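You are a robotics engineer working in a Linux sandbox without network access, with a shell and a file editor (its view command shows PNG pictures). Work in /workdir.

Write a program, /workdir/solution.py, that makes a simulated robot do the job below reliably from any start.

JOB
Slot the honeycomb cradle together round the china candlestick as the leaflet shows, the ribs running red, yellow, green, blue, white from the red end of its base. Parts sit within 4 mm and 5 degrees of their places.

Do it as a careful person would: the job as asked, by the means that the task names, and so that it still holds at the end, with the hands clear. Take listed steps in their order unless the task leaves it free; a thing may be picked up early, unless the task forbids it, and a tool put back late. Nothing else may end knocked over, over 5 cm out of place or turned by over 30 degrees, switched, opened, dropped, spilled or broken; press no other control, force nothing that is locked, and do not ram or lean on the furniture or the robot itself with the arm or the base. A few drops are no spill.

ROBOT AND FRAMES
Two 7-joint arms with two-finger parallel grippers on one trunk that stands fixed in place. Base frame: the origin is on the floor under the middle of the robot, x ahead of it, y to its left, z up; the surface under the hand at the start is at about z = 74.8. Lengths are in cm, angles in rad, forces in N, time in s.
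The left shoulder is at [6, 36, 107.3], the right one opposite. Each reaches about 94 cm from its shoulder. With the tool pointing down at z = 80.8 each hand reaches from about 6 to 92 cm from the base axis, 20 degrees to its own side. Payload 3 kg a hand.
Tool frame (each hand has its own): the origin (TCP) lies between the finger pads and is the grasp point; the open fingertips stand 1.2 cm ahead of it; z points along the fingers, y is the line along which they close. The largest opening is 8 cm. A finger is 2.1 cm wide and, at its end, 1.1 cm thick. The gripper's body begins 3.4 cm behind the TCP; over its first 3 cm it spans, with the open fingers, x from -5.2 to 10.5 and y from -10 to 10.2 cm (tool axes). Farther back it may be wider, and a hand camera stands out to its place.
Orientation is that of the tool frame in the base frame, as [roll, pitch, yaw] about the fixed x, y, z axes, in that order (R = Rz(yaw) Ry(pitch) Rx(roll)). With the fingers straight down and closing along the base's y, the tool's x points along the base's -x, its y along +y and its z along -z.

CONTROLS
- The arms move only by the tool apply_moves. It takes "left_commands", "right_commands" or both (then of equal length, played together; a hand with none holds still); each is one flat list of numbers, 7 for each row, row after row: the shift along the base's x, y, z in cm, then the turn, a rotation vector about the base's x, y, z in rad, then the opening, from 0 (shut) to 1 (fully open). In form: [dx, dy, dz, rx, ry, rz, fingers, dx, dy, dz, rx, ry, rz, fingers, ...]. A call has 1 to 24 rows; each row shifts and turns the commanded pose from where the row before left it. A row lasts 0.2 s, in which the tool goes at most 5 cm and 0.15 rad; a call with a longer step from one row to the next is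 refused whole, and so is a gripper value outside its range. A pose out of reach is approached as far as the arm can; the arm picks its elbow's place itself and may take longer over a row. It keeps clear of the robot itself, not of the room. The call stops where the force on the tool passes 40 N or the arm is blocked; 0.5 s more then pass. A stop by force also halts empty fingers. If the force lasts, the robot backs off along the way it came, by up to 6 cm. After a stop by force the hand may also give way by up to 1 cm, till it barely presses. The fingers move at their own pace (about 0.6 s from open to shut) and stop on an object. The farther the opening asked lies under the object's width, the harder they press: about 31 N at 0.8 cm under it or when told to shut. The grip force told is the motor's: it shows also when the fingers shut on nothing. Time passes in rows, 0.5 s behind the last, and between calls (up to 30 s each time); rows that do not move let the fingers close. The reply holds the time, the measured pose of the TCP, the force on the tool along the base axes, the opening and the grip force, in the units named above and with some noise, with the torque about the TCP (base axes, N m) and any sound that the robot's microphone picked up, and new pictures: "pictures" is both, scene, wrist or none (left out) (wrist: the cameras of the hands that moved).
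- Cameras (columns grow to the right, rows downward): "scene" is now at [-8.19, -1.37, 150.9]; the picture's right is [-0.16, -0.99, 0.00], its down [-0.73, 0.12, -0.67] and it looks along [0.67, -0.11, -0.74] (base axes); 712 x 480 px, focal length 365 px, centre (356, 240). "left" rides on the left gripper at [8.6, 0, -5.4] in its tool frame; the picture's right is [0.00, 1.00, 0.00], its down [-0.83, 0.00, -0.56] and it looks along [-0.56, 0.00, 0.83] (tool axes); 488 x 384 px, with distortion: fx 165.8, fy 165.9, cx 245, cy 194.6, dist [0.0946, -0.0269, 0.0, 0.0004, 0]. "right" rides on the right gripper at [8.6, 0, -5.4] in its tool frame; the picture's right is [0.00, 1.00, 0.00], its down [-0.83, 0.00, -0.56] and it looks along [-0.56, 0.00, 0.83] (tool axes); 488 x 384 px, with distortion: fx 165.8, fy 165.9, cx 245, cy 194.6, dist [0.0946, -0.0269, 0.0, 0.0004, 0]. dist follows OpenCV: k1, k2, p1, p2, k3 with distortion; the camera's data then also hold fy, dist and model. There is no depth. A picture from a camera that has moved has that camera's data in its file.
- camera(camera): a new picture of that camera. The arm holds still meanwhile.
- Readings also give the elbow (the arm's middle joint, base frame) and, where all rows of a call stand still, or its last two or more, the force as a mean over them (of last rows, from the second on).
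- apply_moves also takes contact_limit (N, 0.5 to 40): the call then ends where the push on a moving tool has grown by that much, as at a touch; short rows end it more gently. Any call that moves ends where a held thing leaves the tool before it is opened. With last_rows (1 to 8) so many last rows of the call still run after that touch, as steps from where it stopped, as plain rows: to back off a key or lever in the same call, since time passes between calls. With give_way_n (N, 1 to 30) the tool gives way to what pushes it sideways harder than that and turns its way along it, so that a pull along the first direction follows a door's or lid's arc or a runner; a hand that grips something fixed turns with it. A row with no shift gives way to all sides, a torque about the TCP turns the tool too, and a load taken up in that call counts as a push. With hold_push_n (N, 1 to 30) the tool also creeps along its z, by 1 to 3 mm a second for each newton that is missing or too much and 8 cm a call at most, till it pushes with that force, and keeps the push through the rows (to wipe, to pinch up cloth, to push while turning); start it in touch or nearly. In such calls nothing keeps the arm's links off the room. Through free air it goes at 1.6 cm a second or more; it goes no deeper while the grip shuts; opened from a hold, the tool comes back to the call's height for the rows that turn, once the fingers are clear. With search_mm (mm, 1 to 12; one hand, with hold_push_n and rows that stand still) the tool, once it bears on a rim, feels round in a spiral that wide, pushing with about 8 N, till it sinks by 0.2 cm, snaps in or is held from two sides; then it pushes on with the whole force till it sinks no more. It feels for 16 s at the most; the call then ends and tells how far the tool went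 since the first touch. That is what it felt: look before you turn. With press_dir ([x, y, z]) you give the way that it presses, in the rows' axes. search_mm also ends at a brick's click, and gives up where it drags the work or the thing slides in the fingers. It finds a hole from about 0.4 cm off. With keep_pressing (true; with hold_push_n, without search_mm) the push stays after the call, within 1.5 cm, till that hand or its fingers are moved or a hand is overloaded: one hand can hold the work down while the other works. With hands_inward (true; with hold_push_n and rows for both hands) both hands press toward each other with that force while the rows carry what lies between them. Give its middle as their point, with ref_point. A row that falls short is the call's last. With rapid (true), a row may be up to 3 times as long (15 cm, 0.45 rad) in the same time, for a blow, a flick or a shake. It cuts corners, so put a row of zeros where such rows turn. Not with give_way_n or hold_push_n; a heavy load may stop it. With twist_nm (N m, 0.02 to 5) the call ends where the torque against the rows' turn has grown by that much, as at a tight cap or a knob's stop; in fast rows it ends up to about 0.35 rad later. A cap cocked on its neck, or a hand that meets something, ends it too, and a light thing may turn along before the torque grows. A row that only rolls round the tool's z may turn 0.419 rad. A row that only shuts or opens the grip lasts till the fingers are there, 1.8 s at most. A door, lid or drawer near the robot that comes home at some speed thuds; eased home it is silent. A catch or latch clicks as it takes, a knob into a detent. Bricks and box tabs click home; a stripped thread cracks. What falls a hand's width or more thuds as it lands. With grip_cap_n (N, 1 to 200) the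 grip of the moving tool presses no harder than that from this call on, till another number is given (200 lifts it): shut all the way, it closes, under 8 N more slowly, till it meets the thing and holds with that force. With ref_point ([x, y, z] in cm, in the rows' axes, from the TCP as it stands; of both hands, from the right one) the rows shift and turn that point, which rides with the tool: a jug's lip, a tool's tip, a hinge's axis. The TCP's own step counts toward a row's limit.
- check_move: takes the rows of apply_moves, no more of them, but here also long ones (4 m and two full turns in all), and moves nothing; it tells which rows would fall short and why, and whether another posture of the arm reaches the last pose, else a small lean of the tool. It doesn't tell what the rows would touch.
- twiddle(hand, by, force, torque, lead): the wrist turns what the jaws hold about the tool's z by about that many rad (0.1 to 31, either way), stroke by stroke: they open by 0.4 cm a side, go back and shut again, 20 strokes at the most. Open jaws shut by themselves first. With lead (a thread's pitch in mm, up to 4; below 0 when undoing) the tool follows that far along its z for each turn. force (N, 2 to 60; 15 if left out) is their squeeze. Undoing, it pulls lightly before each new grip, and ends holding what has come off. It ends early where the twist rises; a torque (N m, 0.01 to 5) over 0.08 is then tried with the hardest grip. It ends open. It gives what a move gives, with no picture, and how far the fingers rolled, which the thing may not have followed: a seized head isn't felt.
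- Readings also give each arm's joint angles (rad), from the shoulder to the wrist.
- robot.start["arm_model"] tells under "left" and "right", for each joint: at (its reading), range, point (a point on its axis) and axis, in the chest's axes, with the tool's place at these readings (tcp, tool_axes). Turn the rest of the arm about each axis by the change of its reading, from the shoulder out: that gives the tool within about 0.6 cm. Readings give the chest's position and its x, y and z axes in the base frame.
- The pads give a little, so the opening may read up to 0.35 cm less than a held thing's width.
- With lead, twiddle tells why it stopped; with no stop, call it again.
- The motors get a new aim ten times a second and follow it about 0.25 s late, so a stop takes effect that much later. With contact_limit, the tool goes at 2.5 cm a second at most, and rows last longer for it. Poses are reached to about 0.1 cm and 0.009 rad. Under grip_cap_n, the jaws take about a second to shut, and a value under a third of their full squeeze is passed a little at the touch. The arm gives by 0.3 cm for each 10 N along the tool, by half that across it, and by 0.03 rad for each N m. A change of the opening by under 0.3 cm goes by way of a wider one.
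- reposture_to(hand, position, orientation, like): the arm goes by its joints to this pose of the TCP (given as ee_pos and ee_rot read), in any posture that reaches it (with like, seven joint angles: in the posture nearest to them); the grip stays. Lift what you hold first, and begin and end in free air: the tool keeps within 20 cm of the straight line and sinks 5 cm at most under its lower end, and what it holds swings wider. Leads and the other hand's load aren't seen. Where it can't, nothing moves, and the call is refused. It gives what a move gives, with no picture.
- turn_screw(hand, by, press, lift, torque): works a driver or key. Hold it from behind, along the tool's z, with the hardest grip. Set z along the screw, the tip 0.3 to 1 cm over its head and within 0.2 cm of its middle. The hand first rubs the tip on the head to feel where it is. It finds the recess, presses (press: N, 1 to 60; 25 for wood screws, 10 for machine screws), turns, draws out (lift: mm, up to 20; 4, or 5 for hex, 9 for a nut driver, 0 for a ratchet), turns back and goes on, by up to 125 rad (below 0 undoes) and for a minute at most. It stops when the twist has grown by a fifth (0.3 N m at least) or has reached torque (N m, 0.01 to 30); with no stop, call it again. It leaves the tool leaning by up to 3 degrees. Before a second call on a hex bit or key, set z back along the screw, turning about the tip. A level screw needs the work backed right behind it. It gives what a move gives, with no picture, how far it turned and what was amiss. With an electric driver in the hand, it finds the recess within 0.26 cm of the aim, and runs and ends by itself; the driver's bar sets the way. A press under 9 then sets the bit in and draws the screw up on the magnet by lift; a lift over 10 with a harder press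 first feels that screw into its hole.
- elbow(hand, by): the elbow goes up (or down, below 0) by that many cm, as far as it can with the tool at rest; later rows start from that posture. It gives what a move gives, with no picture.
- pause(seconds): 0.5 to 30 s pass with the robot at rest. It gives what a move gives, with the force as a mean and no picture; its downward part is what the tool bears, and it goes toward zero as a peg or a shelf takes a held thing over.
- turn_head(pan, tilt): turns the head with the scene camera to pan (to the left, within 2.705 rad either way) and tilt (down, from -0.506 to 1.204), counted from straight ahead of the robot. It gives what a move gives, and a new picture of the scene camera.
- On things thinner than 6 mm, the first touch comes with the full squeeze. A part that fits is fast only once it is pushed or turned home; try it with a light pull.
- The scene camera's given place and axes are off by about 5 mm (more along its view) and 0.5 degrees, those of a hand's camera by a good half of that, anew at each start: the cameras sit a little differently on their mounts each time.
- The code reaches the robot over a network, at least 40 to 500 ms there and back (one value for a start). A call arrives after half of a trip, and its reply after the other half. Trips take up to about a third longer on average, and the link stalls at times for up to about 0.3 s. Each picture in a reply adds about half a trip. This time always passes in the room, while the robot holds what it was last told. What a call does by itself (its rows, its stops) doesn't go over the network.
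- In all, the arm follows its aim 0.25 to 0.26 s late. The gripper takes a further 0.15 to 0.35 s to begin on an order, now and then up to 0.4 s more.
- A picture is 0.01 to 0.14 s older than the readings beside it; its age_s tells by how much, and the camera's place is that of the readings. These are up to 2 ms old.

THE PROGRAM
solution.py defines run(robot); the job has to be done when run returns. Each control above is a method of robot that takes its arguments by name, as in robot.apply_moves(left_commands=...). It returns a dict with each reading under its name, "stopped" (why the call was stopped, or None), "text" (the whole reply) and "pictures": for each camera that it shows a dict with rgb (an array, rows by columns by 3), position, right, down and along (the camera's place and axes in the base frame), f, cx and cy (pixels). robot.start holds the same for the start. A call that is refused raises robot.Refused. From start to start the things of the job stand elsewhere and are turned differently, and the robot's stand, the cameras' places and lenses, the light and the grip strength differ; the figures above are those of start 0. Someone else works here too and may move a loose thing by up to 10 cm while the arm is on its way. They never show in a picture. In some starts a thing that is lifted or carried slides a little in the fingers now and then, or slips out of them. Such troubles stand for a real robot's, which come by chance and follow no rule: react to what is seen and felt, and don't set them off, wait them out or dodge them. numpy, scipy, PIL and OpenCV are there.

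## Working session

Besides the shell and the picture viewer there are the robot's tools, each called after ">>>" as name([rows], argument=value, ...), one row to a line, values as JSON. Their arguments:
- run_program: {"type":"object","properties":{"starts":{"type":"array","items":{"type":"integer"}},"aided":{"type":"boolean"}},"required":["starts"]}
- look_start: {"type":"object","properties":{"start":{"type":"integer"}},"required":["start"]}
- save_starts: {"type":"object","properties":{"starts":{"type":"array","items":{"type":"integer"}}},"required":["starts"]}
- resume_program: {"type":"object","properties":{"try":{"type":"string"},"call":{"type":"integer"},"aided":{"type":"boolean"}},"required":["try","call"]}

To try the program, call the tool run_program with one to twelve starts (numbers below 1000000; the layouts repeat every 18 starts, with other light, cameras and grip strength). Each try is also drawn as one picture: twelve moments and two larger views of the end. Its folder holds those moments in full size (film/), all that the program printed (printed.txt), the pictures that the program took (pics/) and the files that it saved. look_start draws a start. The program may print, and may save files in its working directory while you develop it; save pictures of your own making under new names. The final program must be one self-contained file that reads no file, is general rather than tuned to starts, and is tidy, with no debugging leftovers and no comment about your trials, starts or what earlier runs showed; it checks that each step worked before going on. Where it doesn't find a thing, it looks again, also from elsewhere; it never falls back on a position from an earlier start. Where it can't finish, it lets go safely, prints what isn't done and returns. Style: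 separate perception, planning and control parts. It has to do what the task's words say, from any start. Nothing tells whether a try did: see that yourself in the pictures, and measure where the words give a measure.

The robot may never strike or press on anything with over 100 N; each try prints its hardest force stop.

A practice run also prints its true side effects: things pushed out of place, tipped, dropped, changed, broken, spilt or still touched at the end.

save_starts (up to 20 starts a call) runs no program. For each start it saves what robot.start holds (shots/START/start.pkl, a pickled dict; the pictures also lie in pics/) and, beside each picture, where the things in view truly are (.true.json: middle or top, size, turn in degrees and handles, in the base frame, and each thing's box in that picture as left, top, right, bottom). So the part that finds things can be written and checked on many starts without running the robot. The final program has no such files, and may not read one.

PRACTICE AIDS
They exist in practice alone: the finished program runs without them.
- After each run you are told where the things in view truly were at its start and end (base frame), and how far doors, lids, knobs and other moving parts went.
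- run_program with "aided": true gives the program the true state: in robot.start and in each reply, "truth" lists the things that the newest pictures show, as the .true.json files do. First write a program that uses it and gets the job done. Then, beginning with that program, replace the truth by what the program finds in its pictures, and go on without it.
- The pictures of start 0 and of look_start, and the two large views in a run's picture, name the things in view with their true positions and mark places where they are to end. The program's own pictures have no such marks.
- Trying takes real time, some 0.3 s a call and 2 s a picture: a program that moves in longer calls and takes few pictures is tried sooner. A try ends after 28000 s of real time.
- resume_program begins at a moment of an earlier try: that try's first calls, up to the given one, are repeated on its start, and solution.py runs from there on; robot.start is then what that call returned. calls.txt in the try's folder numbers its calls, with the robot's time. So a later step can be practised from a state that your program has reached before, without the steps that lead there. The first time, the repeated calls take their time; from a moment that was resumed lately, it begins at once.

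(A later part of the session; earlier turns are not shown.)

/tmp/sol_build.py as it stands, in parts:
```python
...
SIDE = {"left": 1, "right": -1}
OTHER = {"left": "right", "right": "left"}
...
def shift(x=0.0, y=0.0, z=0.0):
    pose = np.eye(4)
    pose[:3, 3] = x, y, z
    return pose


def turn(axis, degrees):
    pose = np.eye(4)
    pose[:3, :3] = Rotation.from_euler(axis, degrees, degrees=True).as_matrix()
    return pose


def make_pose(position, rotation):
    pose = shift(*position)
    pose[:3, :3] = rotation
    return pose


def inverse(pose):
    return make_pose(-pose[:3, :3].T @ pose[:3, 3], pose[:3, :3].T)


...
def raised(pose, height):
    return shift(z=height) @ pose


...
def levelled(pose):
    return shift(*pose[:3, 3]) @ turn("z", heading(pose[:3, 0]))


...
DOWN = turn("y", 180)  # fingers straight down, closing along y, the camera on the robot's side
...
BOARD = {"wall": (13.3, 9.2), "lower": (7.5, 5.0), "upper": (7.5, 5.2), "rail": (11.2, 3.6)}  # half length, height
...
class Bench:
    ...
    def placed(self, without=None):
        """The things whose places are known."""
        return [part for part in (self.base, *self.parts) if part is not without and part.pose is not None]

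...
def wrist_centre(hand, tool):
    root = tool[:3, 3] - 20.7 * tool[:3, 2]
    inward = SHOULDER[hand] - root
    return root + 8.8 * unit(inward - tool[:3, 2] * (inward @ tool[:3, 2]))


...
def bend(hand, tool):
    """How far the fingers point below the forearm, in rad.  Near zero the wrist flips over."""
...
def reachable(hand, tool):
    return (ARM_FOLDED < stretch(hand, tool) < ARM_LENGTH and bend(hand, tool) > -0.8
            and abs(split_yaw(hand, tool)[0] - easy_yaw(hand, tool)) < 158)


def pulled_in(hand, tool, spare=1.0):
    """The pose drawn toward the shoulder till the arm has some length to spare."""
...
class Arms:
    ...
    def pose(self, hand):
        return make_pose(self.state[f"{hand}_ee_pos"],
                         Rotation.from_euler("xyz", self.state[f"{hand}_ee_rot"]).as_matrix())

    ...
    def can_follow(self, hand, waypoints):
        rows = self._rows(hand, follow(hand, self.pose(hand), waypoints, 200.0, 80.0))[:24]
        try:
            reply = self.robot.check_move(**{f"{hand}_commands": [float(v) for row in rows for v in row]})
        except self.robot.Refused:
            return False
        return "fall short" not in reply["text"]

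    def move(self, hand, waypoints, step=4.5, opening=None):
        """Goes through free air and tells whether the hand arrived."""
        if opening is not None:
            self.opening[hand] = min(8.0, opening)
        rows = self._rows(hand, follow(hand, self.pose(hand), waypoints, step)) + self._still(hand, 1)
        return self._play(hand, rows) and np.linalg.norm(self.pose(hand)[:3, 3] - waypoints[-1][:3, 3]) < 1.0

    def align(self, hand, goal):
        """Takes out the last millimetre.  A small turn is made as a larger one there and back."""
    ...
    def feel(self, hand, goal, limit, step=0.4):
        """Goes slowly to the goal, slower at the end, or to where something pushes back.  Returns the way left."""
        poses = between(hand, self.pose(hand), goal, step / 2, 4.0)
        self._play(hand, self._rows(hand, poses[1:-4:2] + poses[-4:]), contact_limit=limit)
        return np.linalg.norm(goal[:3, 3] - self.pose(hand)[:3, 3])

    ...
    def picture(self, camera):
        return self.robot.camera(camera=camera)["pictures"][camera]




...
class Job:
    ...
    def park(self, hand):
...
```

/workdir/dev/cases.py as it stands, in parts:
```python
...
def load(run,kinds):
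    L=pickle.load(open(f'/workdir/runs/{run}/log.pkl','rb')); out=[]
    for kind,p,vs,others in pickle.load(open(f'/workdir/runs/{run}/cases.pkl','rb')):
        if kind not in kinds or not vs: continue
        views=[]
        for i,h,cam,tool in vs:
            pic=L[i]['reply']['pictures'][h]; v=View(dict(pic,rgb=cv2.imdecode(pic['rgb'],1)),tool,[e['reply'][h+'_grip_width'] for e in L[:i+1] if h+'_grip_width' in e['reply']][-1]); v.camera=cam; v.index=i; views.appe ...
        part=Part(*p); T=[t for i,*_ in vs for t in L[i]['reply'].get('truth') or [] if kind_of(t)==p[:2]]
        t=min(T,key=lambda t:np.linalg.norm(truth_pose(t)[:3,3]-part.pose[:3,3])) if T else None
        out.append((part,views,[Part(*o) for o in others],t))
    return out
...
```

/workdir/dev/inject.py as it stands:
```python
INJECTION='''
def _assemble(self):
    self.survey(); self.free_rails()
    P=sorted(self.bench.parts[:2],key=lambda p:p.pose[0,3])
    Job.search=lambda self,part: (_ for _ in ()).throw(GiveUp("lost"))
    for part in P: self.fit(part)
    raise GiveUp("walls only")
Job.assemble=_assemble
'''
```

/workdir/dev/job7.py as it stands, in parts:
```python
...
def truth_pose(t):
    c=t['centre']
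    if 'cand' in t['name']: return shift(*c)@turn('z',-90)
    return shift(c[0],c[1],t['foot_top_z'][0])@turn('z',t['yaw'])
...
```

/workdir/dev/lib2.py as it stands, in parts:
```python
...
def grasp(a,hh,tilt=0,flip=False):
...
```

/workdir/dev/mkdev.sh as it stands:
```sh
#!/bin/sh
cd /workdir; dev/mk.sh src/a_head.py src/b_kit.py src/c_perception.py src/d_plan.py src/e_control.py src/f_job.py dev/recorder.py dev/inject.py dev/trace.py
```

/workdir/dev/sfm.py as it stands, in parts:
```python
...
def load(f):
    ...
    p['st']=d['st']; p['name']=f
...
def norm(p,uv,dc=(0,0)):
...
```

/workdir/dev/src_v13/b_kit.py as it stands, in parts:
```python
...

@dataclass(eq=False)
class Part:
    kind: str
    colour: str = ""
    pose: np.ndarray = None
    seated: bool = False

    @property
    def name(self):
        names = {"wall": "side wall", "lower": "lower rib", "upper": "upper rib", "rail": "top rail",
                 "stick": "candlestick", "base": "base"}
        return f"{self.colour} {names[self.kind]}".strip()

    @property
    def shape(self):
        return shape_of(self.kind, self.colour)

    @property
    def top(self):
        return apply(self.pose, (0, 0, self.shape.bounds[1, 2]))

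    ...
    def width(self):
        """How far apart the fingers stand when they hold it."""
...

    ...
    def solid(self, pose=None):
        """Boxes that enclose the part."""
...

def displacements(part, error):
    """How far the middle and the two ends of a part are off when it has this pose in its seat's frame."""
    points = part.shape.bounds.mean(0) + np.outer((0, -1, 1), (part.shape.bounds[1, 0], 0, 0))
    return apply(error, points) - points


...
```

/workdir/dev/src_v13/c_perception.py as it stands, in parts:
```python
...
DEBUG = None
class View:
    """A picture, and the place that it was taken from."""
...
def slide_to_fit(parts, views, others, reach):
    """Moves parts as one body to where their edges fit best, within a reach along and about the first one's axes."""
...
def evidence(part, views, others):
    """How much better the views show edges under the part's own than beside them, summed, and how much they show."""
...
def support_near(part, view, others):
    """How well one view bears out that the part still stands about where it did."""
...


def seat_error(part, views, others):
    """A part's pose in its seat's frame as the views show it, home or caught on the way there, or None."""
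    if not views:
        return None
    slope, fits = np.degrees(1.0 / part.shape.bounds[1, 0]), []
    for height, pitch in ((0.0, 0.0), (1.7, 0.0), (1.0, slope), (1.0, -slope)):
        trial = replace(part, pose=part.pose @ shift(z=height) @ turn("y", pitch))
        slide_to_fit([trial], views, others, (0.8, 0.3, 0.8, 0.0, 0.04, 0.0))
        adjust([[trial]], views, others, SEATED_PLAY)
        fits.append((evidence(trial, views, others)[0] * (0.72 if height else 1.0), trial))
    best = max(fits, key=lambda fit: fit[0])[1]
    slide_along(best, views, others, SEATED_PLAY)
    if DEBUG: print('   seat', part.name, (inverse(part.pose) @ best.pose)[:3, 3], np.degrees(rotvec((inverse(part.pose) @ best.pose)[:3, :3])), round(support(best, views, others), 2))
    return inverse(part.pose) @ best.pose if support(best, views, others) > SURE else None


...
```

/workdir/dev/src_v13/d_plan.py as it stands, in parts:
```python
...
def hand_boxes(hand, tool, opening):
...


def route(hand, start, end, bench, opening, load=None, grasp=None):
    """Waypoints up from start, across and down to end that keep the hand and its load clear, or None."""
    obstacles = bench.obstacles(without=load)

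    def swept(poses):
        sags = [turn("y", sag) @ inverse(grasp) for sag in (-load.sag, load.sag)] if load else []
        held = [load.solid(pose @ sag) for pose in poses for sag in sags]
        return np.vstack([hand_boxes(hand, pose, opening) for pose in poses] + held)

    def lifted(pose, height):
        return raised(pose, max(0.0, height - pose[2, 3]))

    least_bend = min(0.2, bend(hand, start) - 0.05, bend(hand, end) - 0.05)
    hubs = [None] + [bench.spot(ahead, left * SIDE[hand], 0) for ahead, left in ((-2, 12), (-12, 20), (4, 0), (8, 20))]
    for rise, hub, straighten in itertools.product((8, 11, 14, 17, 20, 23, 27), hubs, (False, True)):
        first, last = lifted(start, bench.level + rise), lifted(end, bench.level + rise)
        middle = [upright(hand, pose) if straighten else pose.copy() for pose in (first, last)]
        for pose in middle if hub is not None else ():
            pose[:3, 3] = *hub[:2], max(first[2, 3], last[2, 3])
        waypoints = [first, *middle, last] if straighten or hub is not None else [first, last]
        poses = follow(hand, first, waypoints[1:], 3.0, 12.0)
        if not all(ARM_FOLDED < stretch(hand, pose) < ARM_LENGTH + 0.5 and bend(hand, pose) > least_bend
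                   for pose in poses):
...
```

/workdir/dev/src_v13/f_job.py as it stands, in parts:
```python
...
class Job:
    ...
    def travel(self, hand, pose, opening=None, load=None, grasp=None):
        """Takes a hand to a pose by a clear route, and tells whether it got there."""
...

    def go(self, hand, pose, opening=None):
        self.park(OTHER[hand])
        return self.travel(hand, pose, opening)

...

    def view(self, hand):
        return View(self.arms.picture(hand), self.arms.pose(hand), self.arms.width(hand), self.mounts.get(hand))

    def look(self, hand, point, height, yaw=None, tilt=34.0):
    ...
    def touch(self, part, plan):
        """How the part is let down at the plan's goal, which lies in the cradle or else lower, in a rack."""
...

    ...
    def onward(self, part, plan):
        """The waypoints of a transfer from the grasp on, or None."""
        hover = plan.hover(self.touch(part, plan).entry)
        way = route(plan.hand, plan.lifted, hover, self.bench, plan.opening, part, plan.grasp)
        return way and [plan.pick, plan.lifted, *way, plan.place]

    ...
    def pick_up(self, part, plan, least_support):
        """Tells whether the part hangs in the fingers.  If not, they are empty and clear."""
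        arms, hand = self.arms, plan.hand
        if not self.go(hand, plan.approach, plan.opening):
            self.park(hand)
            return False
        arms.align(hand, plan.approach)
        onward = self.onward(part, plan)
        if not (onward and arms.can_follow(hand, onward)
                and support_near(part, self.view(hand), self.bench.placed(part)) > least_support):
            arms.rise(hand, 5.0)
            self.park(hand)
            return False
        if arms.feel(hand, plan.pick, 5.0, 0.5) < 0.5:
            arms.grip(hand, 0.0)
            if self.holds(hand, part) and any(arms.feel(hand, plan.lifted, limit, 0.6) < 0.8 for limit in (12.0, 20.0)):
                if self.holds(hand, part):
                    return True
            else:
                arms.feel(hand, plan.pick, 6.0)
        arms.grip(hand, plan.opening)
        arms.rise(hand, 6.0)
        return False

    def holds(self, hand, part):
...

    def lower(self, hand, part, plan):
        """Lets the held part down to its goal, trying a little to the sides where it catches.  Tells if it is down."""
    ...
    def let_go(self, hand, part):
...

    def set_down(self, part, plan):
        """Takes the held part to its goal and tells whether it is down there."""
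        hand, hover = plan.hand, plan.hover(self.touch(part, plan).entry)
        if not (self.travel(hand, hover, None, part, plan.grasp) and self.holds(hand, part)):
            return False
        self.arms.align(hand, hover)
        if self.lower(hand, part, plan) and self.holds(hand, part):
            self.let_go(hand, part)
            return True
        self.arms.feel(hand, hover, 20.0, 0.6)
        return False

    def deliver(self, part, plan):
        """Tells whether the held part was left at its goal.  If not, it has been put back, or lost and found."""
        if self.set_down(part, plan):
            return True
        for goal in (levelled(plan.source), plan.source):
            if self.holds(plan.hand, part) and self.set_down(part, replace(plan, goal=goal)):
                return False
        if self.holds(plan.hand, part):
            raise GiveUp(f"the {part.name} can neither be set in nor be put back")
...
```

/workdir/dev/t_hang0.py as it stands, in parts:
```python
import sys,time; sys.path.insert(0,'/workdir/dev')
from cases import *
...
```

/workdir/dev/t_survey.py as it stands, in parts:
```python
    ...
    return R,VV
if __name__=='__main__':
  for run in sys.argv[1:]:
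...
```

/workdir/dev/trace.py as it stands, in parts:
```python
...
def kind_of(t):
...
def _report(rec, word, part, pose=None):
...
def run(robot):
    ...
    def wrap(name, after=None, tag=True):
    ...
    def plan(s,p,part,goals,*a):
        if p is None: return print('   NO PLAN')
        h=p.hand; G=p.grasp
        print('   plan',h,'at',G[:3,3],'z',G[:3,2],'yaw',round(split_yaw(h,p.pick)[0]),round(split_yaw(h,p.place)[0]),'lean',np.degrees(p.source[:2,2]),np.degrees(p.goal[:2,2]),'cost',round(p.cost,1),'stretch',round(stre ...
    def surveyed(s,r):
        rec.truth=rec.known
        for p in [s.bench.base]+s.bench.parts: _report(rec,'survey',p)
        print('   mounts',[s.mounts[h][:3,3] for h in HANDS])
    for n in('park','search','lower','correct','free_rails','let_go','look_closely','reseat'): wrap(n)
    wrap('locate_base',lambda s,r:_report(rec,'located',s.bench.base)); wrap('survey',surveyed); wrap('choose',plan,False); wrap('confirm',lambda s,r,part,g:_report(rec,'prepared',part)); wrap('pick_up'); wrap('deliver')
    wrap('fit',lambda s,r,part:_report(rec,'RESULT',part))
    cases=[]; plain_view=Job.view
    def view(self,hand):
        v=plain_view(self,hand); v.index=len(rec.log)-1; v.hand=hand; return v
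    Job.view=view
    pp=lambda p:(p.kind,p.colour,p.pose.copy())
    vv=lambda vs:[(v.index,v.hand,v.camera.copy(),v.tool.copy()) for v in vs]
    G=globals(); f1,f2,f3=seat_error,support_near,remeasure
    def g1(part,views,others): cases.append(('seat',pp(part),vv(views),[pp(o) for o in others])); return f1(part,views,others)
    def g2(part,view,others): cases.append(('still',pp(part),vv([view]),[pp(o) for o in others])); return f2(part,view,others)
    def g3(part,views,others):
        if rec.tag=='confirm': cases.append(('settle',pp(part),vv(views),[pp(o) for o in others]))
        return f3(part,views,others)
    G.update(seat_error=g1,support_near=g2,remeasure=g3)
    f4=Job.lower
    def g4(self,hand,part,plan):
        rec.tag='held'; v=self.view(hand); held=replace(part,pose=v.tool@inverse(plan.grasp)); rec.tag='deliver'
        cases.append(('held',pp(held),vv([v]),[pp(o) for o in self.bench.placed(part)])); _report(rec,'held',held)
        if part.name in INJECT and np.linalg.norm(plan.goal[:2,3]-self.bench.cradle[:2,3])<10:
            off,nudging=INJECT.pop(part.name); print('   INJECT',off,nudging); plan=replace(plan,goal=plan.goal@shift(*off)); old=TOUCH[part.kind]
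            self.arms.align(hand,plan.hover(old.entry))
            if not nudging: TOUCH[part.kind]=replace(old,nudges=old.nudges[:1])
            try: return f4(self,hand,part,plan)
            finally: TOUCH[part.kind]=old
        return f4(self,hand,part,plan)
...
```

View /workdir/v/out.png

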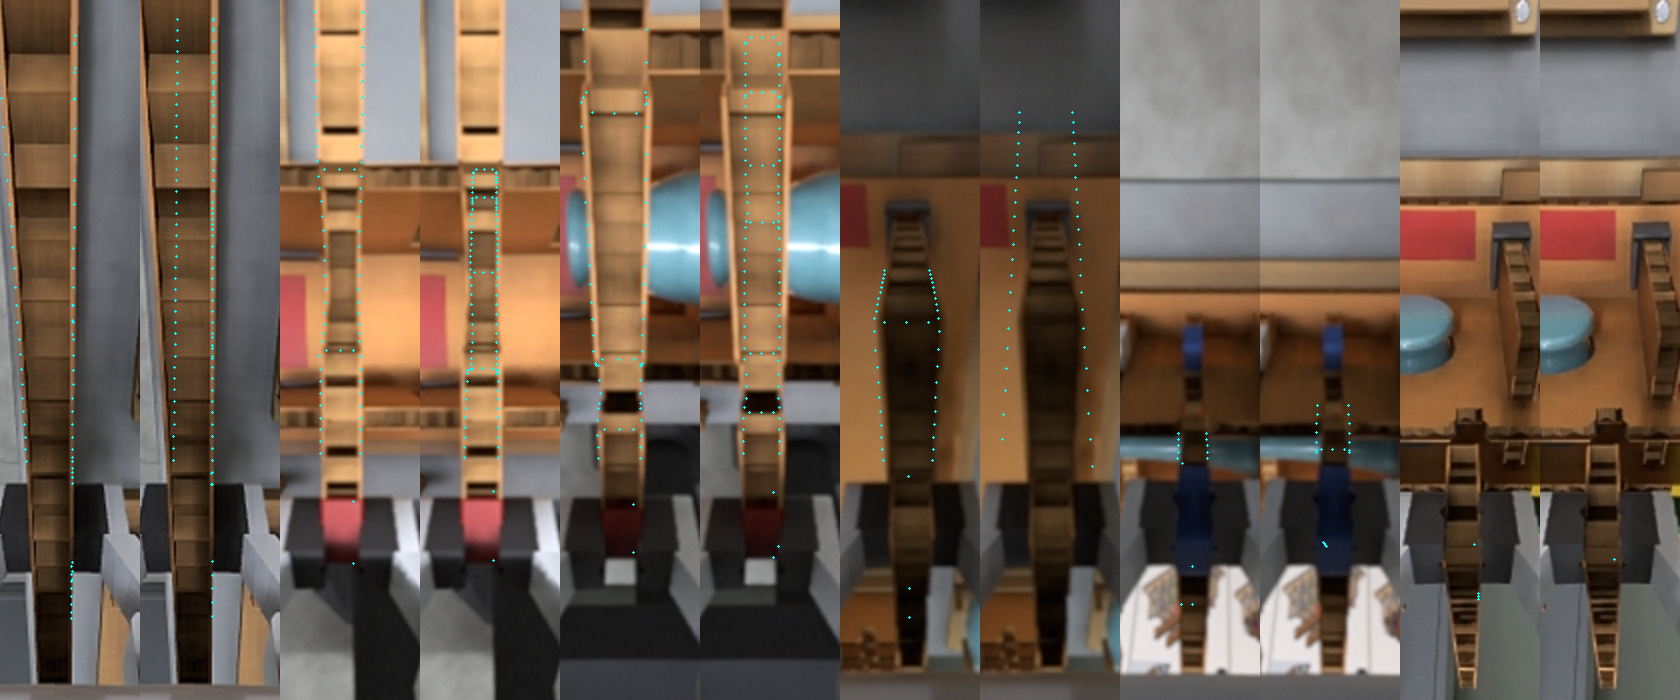

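```bash
cd /workdir; python3 - <<'E'
import re
def sub(f,a,b):
    s=open(f).read(); assert s.count(a)==1,(f,a,s.count(a)); open(f,'w').write(s.replace(a,b))
# kit
sub('src/b_kit.py','''    @property
    def sag(self):
        """How far it may swing down between the finger pads."""
        return 25.0 if self.kind == "stick" else 6.0

''','')
sub('src/b_kit.py','''def displacements(part, error):''','''def hanging(grasp, swing, slide=0.0):
    """A held part's pose in the tool's frame when its longer end has swung down between the pads, and it has slid."""
    pivot = shift(*grasp[:3, 3])
    return inverse(grasp) @ pivot @ shift(z=-slide) @ turn("y", -np.copysign(swing, grasp[0, 3])) @ inverse(pivot)


def held_off_centre(grasp):
    """Whether a part that slips in this grasp swings down, rather than drops out."""
    return abs(grasp[0, 3]) > 4.0


def displacements(part, error):''')
# planning
sub('src/d_plan.py','''def route(hand, start, end, bench, opening, load=None, grasp=None):
    """Waypoints up from start, across and down to end that keep the hand and its load clear, or None."""
    obstacles = bench.obstacles(without=load)

    def swept(poses):
        sags = [turn("y", sag) @ inverse(grasp) for sag in (-load.sag, load.sag)] if load else []
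        held = [load.solid(pose @ sag) for pose in poses for sag in sags]
        return np.vstack([hand_boxes(hand, pose, opening) for pose in poses] + held)
''','''def route(hand, start, end, bench, opening, load=(), without=None):
    """Waypoints up from start, across and down to end that keep the hand clear, or None.

    load lists the parts that must stay clear with it, with their poses in the tool's frame."""
    obstacles = bench.obstacles(without)

    def swept(poses):
        held = [part.solid(pose @ part.pose) for pose in poses for part in load]
        return np.vstack([hand_boxes(hand, pose, opening) for pose in poses] + held)
''')
sub('src/d_plan.py','''    for rise, hub, straighten in itertools.product((8, 11, 14, 17, 20, 23, 27), hubs, (False, True)):''',
'''    for rise, hub, straighten in itertools.product((8, 11, 14, 17, 20, 22, 24, 27, 30), hubs, (False, True)):''')
sub('src/d_plan.py','''@dataclass
class Transfer:''','''def carrying_route(part, plan, start, end, bench):
    """A route for a held part that leaves it as much room to swing down in the fingers as the arm allows, or None."""
    ranges = [(-25, 25)] if part.kind == "stick" else [(0, 35), (0, 25)] * held_off_centre(plan.grasp) + [(-6, 6)]
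    loads = ([replace(part, pose=hanging(plan.grasp, swing)) for swing in swings] for swings in ranges)
    return next(filter(None, (route(plan.hand, start, end, bench, plan.opening, load, part) for load in loads)), None)


@dataclass
class Transfer:''')
E
grep -n "route(\|travel(" src/*.py
```

```text
src/d_plan.py:91:def route(hand, start, end, bench, opening, load=(), without=None):
src/d_plan.py:123:def carrying_route(part, plan, start, end, bench):
src/d_plan.py:127:    return next(filter(None, (route(plan.hand, start, end, bench, plan.opening, load, part) for load in loads)), None)
src/f_job.py:36:    def travel(self, hand, pose, opening=None, load=None, grasp=None):
src/f_job.py:39:        way = route(hand, self.arms.pose(hand), pose, self.bench, widest, load, grasp)
src/f_job.py:48:        if not self.travel(hand, parking(hand, self.bench.cradle[1, 3]), 8.0):
src/f_job.py:51:            if not self.travel(hand, parking(hand, self.bench.cradle[1, 3]), 8.0):
src/f_job.py:62:        return self.travel(hand, pose, opening)
src/f_job.py:149:            there = route(plan.hand, self.arms.pose(plan.hand), plan.approach, self.bench, 8.0)
src/f_job.py:158:        way = route(plan.hand, plan.lifted, hover, self.bench, plan.opening, part, plan.grasp)
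src/f_job.py:226:        if not (self.travel(hand, hover, None, part, plan.grasp) and self.holds(hand, part)):
```

```bash
cd /workdir; python3 - <<'E'
def sub(f,a,b):
    s=open(f).read(); assert s.count(a)==1,(f,a,s.count(a)); open(f,'w').write(s.replace(a,b))
sub('src/b_kit.py','''    pivot = shift(*grasp[:3, 3])
    return inverse(grasp) @ pivot @ shift(z=-slide) @ turn("y", -np.copysign(swing, grasp[0, 3])) @ inverse(pivot)''',
'''    pivot, way = shift(*grasp[:3, 3]), 1 if grasp[0, 3] < 0 else -1
    return inverse(grasp) @ pivot @ shift(z=-slide) @ turn("y", way * swing) @ inverse(pivot)''')
sub('src/f_job.py','''    def travel(self, hand, pose, opening=None, load=None, grasp=None):
        """Takes a hand to a pose by a clear route, and tells whether it got there."""
        widest = max(self.arms.width(hand), opening or 0.0)
        way = route(hand, self.arms.pose(hand), pose, self.bench, widest, load, grasp)
        if way is None or not self.arms.can_follow(hand, way):
            return False
        self.parked.discard(hand)
        return self.arms.move(hand, way, 4.5 if load is None else 3.0, opening)
''','''    def travel(self, hand, pose, opening):
        """Takes an empty hand to a pose by a clear route, and tells whether it got there."""
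        way = route(hand, self.arms.pose(hand), pose, self.bench, max(self.arms.width(hand), opening))
        if way is None or not self.arms.can_follow(hand, way):
            return False
        self.parked.discard(hand)
        return self.arms.move(hand, way, opening=opening)
''')
sub('src/f_job.py','''    def go(self, hand, pose, opening=None):''','''    def go(self, hand, pose, opening):''')
sub('src/f_job.py','''    def view(self, hand):
        return View(self.arms.picture(hand), self.arms.pose(hand), self.arms.width(hand), self.mounts.get(hand))
''','''    def view(self, hand, opening=8.0):
        return View(self.arms.picture(hand), self.arms.pose(hand), opening, self.mounts.get(hand))
''')
sub('src/f_job.py','''support_near(part, self.view(hand), self''','''support_near(part, self.view(hand, plan.opening), self''')
sub('src/f_job.py','''        hover = plan.hover(self.touch(part, plan).entry)
        way = route(plan.hand, plan.lifted, hover, self.bench, plan.opening, part, plan.grasp)
''','''        way = carrying_route(part, plan, plan.lifted, plan.hover(self.touch(part, plan).entry), self.bench)
''')
sub('src/f_job.py','''    def set_down(self, part, plan):
        """Takes the held part to its goal and tells whether it is down there."""
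        hand, hover = plan.hand, plan.hover(self.touch(part, plan).entry)
        if not (self.travel(hand, hover, None, part, plan.grasp) and self.holds(hand, part)):
            return False
        self.arms.align(hand, hover)
        if self.lower(hand, part, plan) and self.holds(hand, part):
            self.let_go(hand, part)
            return True
        self.arms.feel(hand, hover, 20.0, 0.6)
        return False

    def deliver(self, part, plan):
        """Tells whether the held part was left at its goal.  If not, it has been put back, or lost and found."""
        if self.set_down(part, plan):
            return True
        for goal in (levelled(plan.source), plan.source):
            if self.holds(plan.hand, part) and self.set_down(part, replace(plan, goal=goal)):
                return False
''','''    def hangs_true(self, part, plan):
        return self.holds(plan.hand, part) and not (
            held_off_centre(plan.grasp) and has_swung(part, plan.grasp, self.view(plan.hand)))

    def set_down(self, part, plan, hover, anyhow=False):
        """Takes the held part over its goal and, if it hangs as it should, lets it down.  Tells if it is down there."""
        arms, hand = self.arms, plan.hand
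        way = carrying_route(part, plan, arms.pose(hand), hover, self.bench)
        if not (way and arms.can_follow(hand, way)):
            return False
        for leg in (way[:-1], way[-1:]):
            if not (arms.move(hand, leg, 3.0) and (self.holds(hand, part) if anyhow else self.hangs_true(part, plan))):
                return False
        arms.align(hand, hover)
        if self.lower(hand, part, plan) and self.holds(hand, part):
            self.let_go(hand, part)
            return True
        arms.feel(hand, hover, 20.0, 0.6)
        return False

    def put_back(self, part, plan):
        """Stands the held part where it was, from so high up that an end which hangs low is righted on the way."""
        for goal in (levelled(plan.source), plan.source):
            hover = goal @ shift(z=11.0) @ plan.grasp
            if self.holds(plan.hand, part) and self.set_down(part, replace(plan, goal=goal), hover, anyhow=True):
                return True
        return False

    def deliver(self, part, plan):
        """Tells whether the held part was left at its goal.  If not, it has been put back, or lost and found."""
        if self.set_down(part, plan, plan.hover(self.touch(part, plan).entry)):
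            return True
        if self.put_back(part, plan):
            return False
''')
sub('src/c_perception.py','''def seat_error(part, views, others):''','''def has_swung(part, grasp, view):
    """Whether a hand's own view shows the board that it holds swung far down between the pads."""
    def fit(swing, slide):
        trial = replace(part, pose=view.tool @ hanging(grasp, swing, slide))
        slide_to_fit([trial], [view], [], (0.0, 0.12, 0.0, 0.0, 0.0, 0.01))
        return evidence(trial, [view], [])[0]

    little, far = (max(fit(swing, slide) for swing in swings for slide in (-0.2, 0.5, 1.2))
                   for swings in ((0, 4, 8, 12), (20, 25, 30, 35, 40)))
    if DEBUG: print('   hang', round(little, 1), round(far, 1))
    return far > little


def seat_error(part, views, others):''')
E
cat > dev/t_hang.py <<'E'
import sys,time,glob; sys.path.insert(0,'/workdir/dev')
from cases import *
import collections
def held_cases(run,kinds=('held',)):
    L=pickle.load(open(f'/workdir/runs/{run}/log.pkl','rb'))
    for kind,p,vs,others in pickle.load(open(f'/workdir/runs/{run}/cases.pkl','rb')):
        if kind not in kinds or p[0]=='stick': continue
        i,h,cam,tool=vs[0]; g=inverse(p[2])@tool
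        if abs(g[0,3])<4: continue
        pic=L[i]['reply']['pictures'][h]; v=View(dict(pic,rgb=cv2.imdecode(pic['rgb'],1)),tool,8.0); v.camera=cam; v.index=i
        part=Part(*p); T=[t for t in L[i]['reply'].get('truth') or [] if kind_of(t)==p[:2]]
        t=min(T,key=lambda t:np.linalg.norm(truth_pose(t)[:3,3]-part.pose[:3,3])) if T else None
        yield part,g,v,t
def key(part,g): return (part.kind,round(abs(g[0,3])),round(abs(g[0,2]),1),'out' if g[0,0]*g[0,3]>0 else 'in')
SW=(0,4,8,12,20,25,30,35,40)
def table(part,g,v):
    def fit(swing,slide):
        trial = replace(part, pose=v.tool @ hanging(g, swing, slide))
        slide_to_fit([trial], [v], [], (0.0, 0.12, 0.0, 0.0, 0.0, 0.01))
        return evidence(trial, [v], [])
    return np.array([[fit(s,d) for d in (-0.2,0.5,1.2)] for s in SW])
if __name__=='__main__':
    G=collections.defaultdict(list); t0=time.time(); n=0
    for run in sorted(r.split('/')[-2] for r in glob.glob('/workdir/runs/01[35]*/cases.pkl')):
        for part,g,v,t in held_cases(run):
            T=table(part,g,v); n+=1
            G[key(part,g)].append((T[:4,:,0].max(),T[4:,:,0].max(),T[0,0,1],run,v.index,t and t.get('tilt')))
    print((time.time()-t0)/n,'s each')
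    for k in sorted(G):
        a=np.array([r[:3] for r in G[k]]); print(k,len(a),'little',np.percentile(a[:,0],[0,10,50]),'far',np.percentile(a[:,1],[50,90,100]),'amount',np.median(a[:,2]).round(),'false',[(r[3],r[4],r[5]) for r in G[k] if r[1]>r[0]][:4],(a[:,1]>a[:,0]).sum())
E
timeout 570 python3 dev/t_hang.py
```

```text
Traceback (most recent call last):
  File "/workdir/dev/t_hang.py", line 25, in <module>
    for part,g,v,t in held_cases(run):
                      ~~~~~~~~~~^^^^^
  File "/workdir/dev/t_hang.py", line 5, in held_cases
    L=pickle.load(open(f'/workdir/runs/{run}/log.pkl','rb'))
                  ~~~~^^^^^^^^^^^^^^^^^^^^^^^^^^^^^^^^^^^^^
FileNotFoundError: [Errno 2] No such file or directory: '/workdir/runs/013_start48/log.pkl'
```

```bash
cd /workdir; ls runs/01[135]*/log.pkl | wc -l; sed -i "s#glob.glob('/workdir/runs/01\[35\]\*/cases.pkl')#glob.glob('/workdir/runs/01[135]*/log.pkl')#" dev/t_hang.py; timeout 570 python3 dev/t_hang.py
```

```text
33
0.19819117823676885 s each
('lower', 4, 0.0, 'out') 2 little [13.35 13.77 15.44] far [10.07 12.65 13.29] amount 79.0 false [] 0
('lower', 7, 0.5, 'in') 159 little [14.78 18.56 23.41] far [15.7  22.87 34.38] amount 100.0 false [('015_start54', 219, 0)] 1
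('rail', 6, 0.2, 'in') 5 little [18.84 20.05 22.64] far [13.53 20.29 22.85] amount 84.0 false [] 0
('rail', 6, 0.2, 'out') 1 little [14.47 14.47 14.47] far [4.77 4.77 4.77] amount 87.0 false [] 0
('rail', 11, 0.2, 'out') 1 little [15.85 15.85 15.85] far [4.3 4.3 4.3] amount 44.0 false [] 0
('rail', 11, 0.6, 'out') 1 little [3.53 3.53 3.53] far [3.8 3.8 3.8] amount 19.0 false [('013_start39', 529, 0)] 1
('upper', 7, 0.0, 'in') 4 little [10.69 11.5  15.64] far [ 9.34 19.92 24.06] amount 83.0 false [('011_start28', 457, 1)] 1
('upper', 7, 0.0, 'out') 15 little [16.16 16.45 18.01] far [ 8.79 15.38 18.05] amount 68.0 false [] 0
('upper', 7, 0.2, 'in') 6 little [13.11 14.17 15.7 ] far [ 9.4  13.82 16.5 ] amount 94.0 false [('013_start37', 451, 1)] 1
('upper', 7, 0.4, 'in') 10 little [15.55 15.97 20.13] far [10.92 19.15 22.  ] amount 98.0 false [('011_start35', 441, 1)] 1
('wall', 7, 0.0, 'out') 9 little [ 9.04 12.01 15.49] far [ 6.75  9.39 15.2 ] amount 87.0 false [] 0
```

```bash
cd /workdir; grep -n " 19[3-6]\.[0-9] s" runs/021_start84/calls.txt; cat > solution.py <<'E'
def run(robot):
    def show(w,o): print(w,o["time_s"],o["left_grip_width"],o["left_gripper_force"],o["stopped"],[(t["centre"], t["yaw"], t.get("tilt")) for t in o.get("truth", []) if "wall" in t["name"]][1:])
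    show("up",robot.apply_moves(left_commands=[-2,-1,3,0,0,0,0]*5+[0]*7,pictures="wrist"))
    for k in range(8):
        cap=(3,2,1.5,1,1,1,1,1)[k]
        rows=[0]*14 if k<5 else [0,0,-2*(k-4),0,0,0,0,0,0,2*(k-4),0,0,0,0]+[0]*7
        o=robot.apply_moves(left_commands=rows,grip_cap_n=cap,rapid=k>=5,pictures="wrist"); show(cap,o)
        T=[t for t in o.get("truth", []) if "wall" in t["name"]][1:]
        if not T or T[0]["tilt"]>22: break
    show("firm",robot.apply_moves(left_commands=[0]*14,grip_cap_n=200,pictures="wrist"))
E
```

```text
116:116 193.6 s apply_moves
117:117 195.6 s apply_moves
118:118 196.2 s check_move
```

>>> resume_program(try="021_start84", call=118, aided=true)

```text
start 84: the program ran to its end; ended at 209 s after 10 calls; force stops 0; side effects: cr wall1 is still touched; picture: runs/023_start84/film.png
truly, at the start (base frame, cm): slotted side wall middle [85.5, 16.5, 79.4], turned -90.0 degrees; slotted top rail middle [79.3, 16.5, 76.6], turned -90.0 degrees; slotted side wall middle [88.6, 16.5, 79.4], turned -90.0 degrees; slotted top rail middle [82.4, 16.5, 76.6], turned -90.0 degrees; red-taped lower rib middle [66.5, 15.7, 77.3], turned 0.0 degrees; yellow-taped lower rib middle [66.5, 25.6, 77.3], turned 0.0 degrees; green-taped lower rib middle [66.5, 12.4, 77.3], turned 0.0 degrees; blue-taped lower rib middle [66.5, 22.3, 77.3], turned 0.0 degrees; white-taped lower rib middle [66.5, 19.0, 77.3], turned 0.0 degrees; red-taped upper rib middle [66.5, -34.7, 77.4], turned 0.0 degrees; yellow-taped upper rib middle [66.5, -44.6, 77.4], turned 0.0 degrees; green-taped upper rib middle [66.5, -38.0, 77.4], turned 0.0 degrees; blue-taped upper rib middle [66.5, -31.4, 77.4], turned 0.0 degrees; white-taped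 upper rib middle [66.5, -41.3, 77.4], turned 0.0 degrees; china candlestick middle [81.5, -36.7, 78.3], turned -9.0 degrees; cradle base middle [68.3, -9.5, 76.3], turned -90.0 degrees
truly, at the end (base frame, cm): slotted side wall middle [63.3, -9.4, 80.9], turned -90.0 degrees; slotted top rail middle [79.3, 16.5, 76.6], turned -90.0 degrees; slotted side wall middle [77.3, 11.6, 96.7], turned -90.0 degrees; slotted top rail middle [82.4, 16.5, 76.6], turned -90.0 degrees; red-taped lower rib middle [66.5, 15.7, 77.3], turned 0.0 degrees; yellow-taped lower rib middle [66.5, 25.6, 77.3], turned 0.0 degrees; green-taped lower rib middle [66.5, 12.4, 77.3], turned 0.0 degrees; blue-taped lower rib middle [66.5, 22.3, 77.3], turned 0.0 degrees; white-taped lower rib middle [66.5, 19.0, 77.3], turned 0.0 degrees; red-taped upper rib middle [66.5, -34.7, 77.4], turned 0.0 degrees; yellow-taped upper rib middle [66.5, -44.6, 77.4], turned 0.0 degrees; green-taped upper rib middle [66.5, -38.0, 77.4], turned 0.0 degrees; blue-taped upper rib middle [66.5, -31.4, 77.4], turned 0.0 degrees; white-taped upper rib middle [66.5, -41.3, 77.4], turned 0.0 degrees; china candlestick middle [81.5, -36.7, 78.3], turned -9.0 degrees; cradle base middle [68.4, -9.4, 76.3], turned -90.0 degrees
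up 195.4 0.92 31.0 None [([77.6, 11.7, 97.1], -90.0, 10)]
3 196.7 0.96 5.1 None [([77.6, 11.7, 97.1], -90.0, 9)]
2 198.4 0.97 3.4 None [([77.6, 11.7, 97.1], -90.0, 9)]
1.5 199.7 0.97 2.9 None [([77.6, 11.7, 97.1], -90.0, 9)]
1 201.0 0.97 3.6 None [([77.6, 11.7, 97.1], -90.0, 9)]
1 202.2 0.97 2.9 None [([77.6, 11.7, 97.1], -90.0, 9)]
1 203.7 0.97 3.4 None [([77.7, 11.7, 97.2], -90.0, 9)]
1 205.1 0.97 3.5 None [([77.5, 11.7, 96.9], -90.0, 9)]
1 206.8 0.97 3.0 None [([77.3, 11.6, 96.7], -90.0, 9)]
firm 208.6 0.89 30.6 None [([77.3, 11.6, 96.7], -90.0, 9)]
```

```bash
cd /workdir; cat > solution.py <<'E'
def run(robot):
    def show(w,o): print(w,o["time_s"],o["left_grip_width"],o["left_gripper_force"],o["stopped"],[(t["centre"], t["yaw"], t.get("tilt")) for t in o.get("truth", []) if "wall" in t["name"]][1:])
    show("up",robot.apply_moves(left_commands=[-2,-1,3,0,0,0,0]*5+[0]*7,pictures="wrist"))
    for w in (0.5,0.8,0.9,0.94,0.97,0.99,1.0,1.01):
        o=robot.apply_moves(left_commands=[0,0,0,0,0,0,w/8]*2+[0]*14,pictures="wrist"); show(w,o)
        T=[t for t in o.get("truth", []) if "wall" in t["name"]][1:]
        if not T or T[0]["tilt"]>22 or o["left_grip_width"]<0.5: break
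E
```

```text
(no output)
```

>>> resume_program(try="021_start84", call=118, aided=true)

```text
start 84: the program ran to its end; ended at 201 s after 4 calls; force stops 0; side effects: none; picture: runs/024_start84/film.png
truly, at the start (base frame, cm): slotted side wall middle [85.5, 16.5, 79.4], turned -90.0 degrees; slotted top rail middle [79.3, 16.5, 76.6], turned -90.0 degrees; slotted side wall middle [88.6, 16.5, 79.4], turned -90.0 degrees; slotted top rail middle [82.4, 16.5, 76.6], turned -90.0 degrees; red-taped lower rib middle [66.5, 15.7, 77.3], turned 0.0 degrees; yellow-taped lower rib middle [66.5, 25.6, 77.3], turned 0.0 degrees; green-taped lower rib middle [66.5, 12.4, 77.3], turned 0.0 degrees; blue-taped lower rib middle [66.5, 22.3, 77.3], turned 0.0 degrees; white-taped lower rib middle [66.5, 19.0, 77.3], turned 0.0 degrees; red-taped upper rib middle [66.5, -34.7, 77.4], turned 0.0 degrees; yellow-taped upper rib middle [66.5, -44.6, 77.4], turned 0.0 degrees; green-taped upper rib middle [66.5, -38.0, 77.4], turned 0.0 degrees; blue-taped upper rib middle [66.5, -31.4, 77.4], turned 0.0 degrees; white-taped upper rib middle [66.5, -41.3, 77.4], turned 0.0 degrees; china candlestick middle [81.5, -36.7, 78.3], turned -9.0 degrees; cradle base middle [68.3, -9.5, 76.3], turned -90.0 degrees
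truly, at the end (base frame, cm): slotted side wall middle [63.3, -9.4, 80.9], turned -90.0 degrees; slotted top rail middle [79.6, 16.5, 76.7], turned -90.0 degrees; slotted side wall middle [75.0, 11.7, 79.4], turned -92.0 degrees; slotted top rail middle [82.4, 16.5, 76.6], turned -90.0 degrees; red-taped lower rib middle [66.4, 15.7, 77.3], turned 0.0 degrees; yellow-taped lower rib middle [66.5, 25.6, 77.3], turned 0.0 degrees; green-taped lower rib middle [66.1, 12.4, 77.3], turned 0.0 degrees; blue-taped lower rib middle [66.5, 22.3, 77.3], turned 0.0 degrees; white-taped lower rib middle [66.5, 19.0, 77.3], turned 0.0 degrees; red-taped upper rib middle [66.5, -34.7, 77.4], turned 0.0 degrees; yellow-taped upper rib middle [66.5, -44.6, 77.4], turned 0.0 degrees; green-taped upper rib middle [66.5, -38.0, 77.4], turned 0.0 degrees; blue-taped upper rib middle [66.5, -31.4, 77.4], turned 0.0 degrees; white-taped upper rib middle [66.5, -41.3, 77.4], turned 0.0 degrees; china candlestick middle [81.5, -36.7, 78.3], turned -9.0 degrees; cradle base middle [68.4, -9.4, 76.3], turned -90.0 degrees
up 195.4 0.92 31.0 None [([77.6, 11.7, 97.1], -90.0, 10)]
0.5 197.0 0.92 30.6 None [([77.7, 11.7, 97.1], -90.0, 9)]
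0.8 198.9 0.92 30.3 None [([77.7, 11.7, 97.1], -90.0, 9)]
0.9 201.0 0.03 22.9 None [([75.0, 11.7, 79.4], -92.0, 49)]
```

```bash
cd /workdir; python3 - <<'E'
def sub(f,a,b):
    s=open(f).read(); assert s.count(a)==1,(f,a,s.count(a)); open(f,'w').write(s.replace(a,b))
sub('dev/trace.py','''    def view(self,hand):
        v=plain_view(self,hand);''','''    def view(self,hand,*a):
        v=plain_view(self,hand,*a);''')
sub('dev/trace.py','''    G.update(seat_error=g1,''','''    f5=has_swung
    def g5(part,grasp,view):
        held=replace(part,pose=view.tool@inverse(grasp)); cases.append(('hang',pp(held),vv([view]),[])); _report(rec,'hang',held)
        r=f5(part,grasp,view)
        if r: print('   SWUNG'); notes.append(('swung',part.name))
        return r
    G.update(has_swung=g5,seat_error=g1,''')
sub('dev/trace.py','''    def g4(self,hand,part,plan):
        rec.tag='held'; v=self.view(hand); held=replace(part,pose=v.tool@inverse(plan.grasp)); rec.tag='deliver'
        cases.append(('held',pp(held),vv([v]),[pp(o) for o in self.bench.placed(part)])); _report(rec,'held',held)
''','''    def g4(self,hand,part,plan):
''')
sub('dev/trace.py',"'look_closely','reseat'): wrap(n)","'look_closely','reseat','put_back'): wrap(n)")
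E
cat > dev/inject_swing.py <<'E'
INJECTION='''
_rng=np.random.default_rng(); _done=set(); _state={}
def _provoke(self,part,plan):
    A=plan.hand; B=OTHER[A]; arms=self.arms; back=arms.pose(A)
    g=plan.grasp; s=np.sign(g[0,3]); half,h=BOARD[part.kind]; opts=[]; angle=_rng.uniform(24,36)
    for yaw in range(0,360,10):
        P=shift(46,0,106-g[2,3])@turn('z',yaw); a=P@g
        tip=P@shift(-s*(half-1.3),0,h+1.2+0.9)
        for flip in (0,180):
            b=tip@turn('y',-s*25)@turn('z',flip)@DOWN
            if b[2,0]<0 and all(reachable(x,y) and bend(x,y)>0.25 for x,y in ((A,a),(B,b),(B,raised(b,-8)))):
                opts.append(((wrist_centre(A,a)-wrist_centre(B,b))[1]*SIDE[A],a,b,P))
    if not opts: print('   NO PROVOKE'); return False
    _,a,b,P=max(opts,key=lambda o:o[0])
    up=raised(back,max(0,104-back[2,3]))
    arms.move(A,[pulled_in(A,up),a]); self.parked.discard(B)
    arms.move(B,[shift(0,-SIDE[A]*8,5)@b,raised(b,2),b],opening=0.0)
    piv=P@shift(*g[:3,3]); lever=abs(g[0,3])+half-1.3
    arc=[make_pose((piv@turn('y',-s*t)@inverse(piv)@b)[:3,3],b[:3,:3]) for t in np.linspace(0,angle+np.degrees(0.7/lever),6)[1:]]
    ok=arms.move(B,arc,1.5); print('   PROVOKED',part.name,round(angle),ok)
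    arms.move(B,[shift(*(-s*7*P[:3,0]))@raised(arc[-1],4)]); self.park(B)
    for k in range(2):
        arms.move(A,[pulled_in(A,shift(*_rng.uniform(-6,6,2),0)@up)]); has_swung(part,g,self.view(A))
    arms.move(A,[pulled_in(A,up),back]); return True
_plain=Job.hangs_true
def _hangs(self,part,plan):
    if held_off_centre(plan.grasp) and part not in _done and self.holds(plan.hand,part):
        _done.add(part); _plain(self,part,plan)
        if _provoke(self,part,plan): _plain(self,part,plan); return False
    _plain(self,part,plan); return self.holds(plan.hand,part)
Job.hangs_true=_hangs
'''
E
cp dev/inject_swing.py dev/inject.py; dev/mkdev.sh
```

```text
(no output)
```

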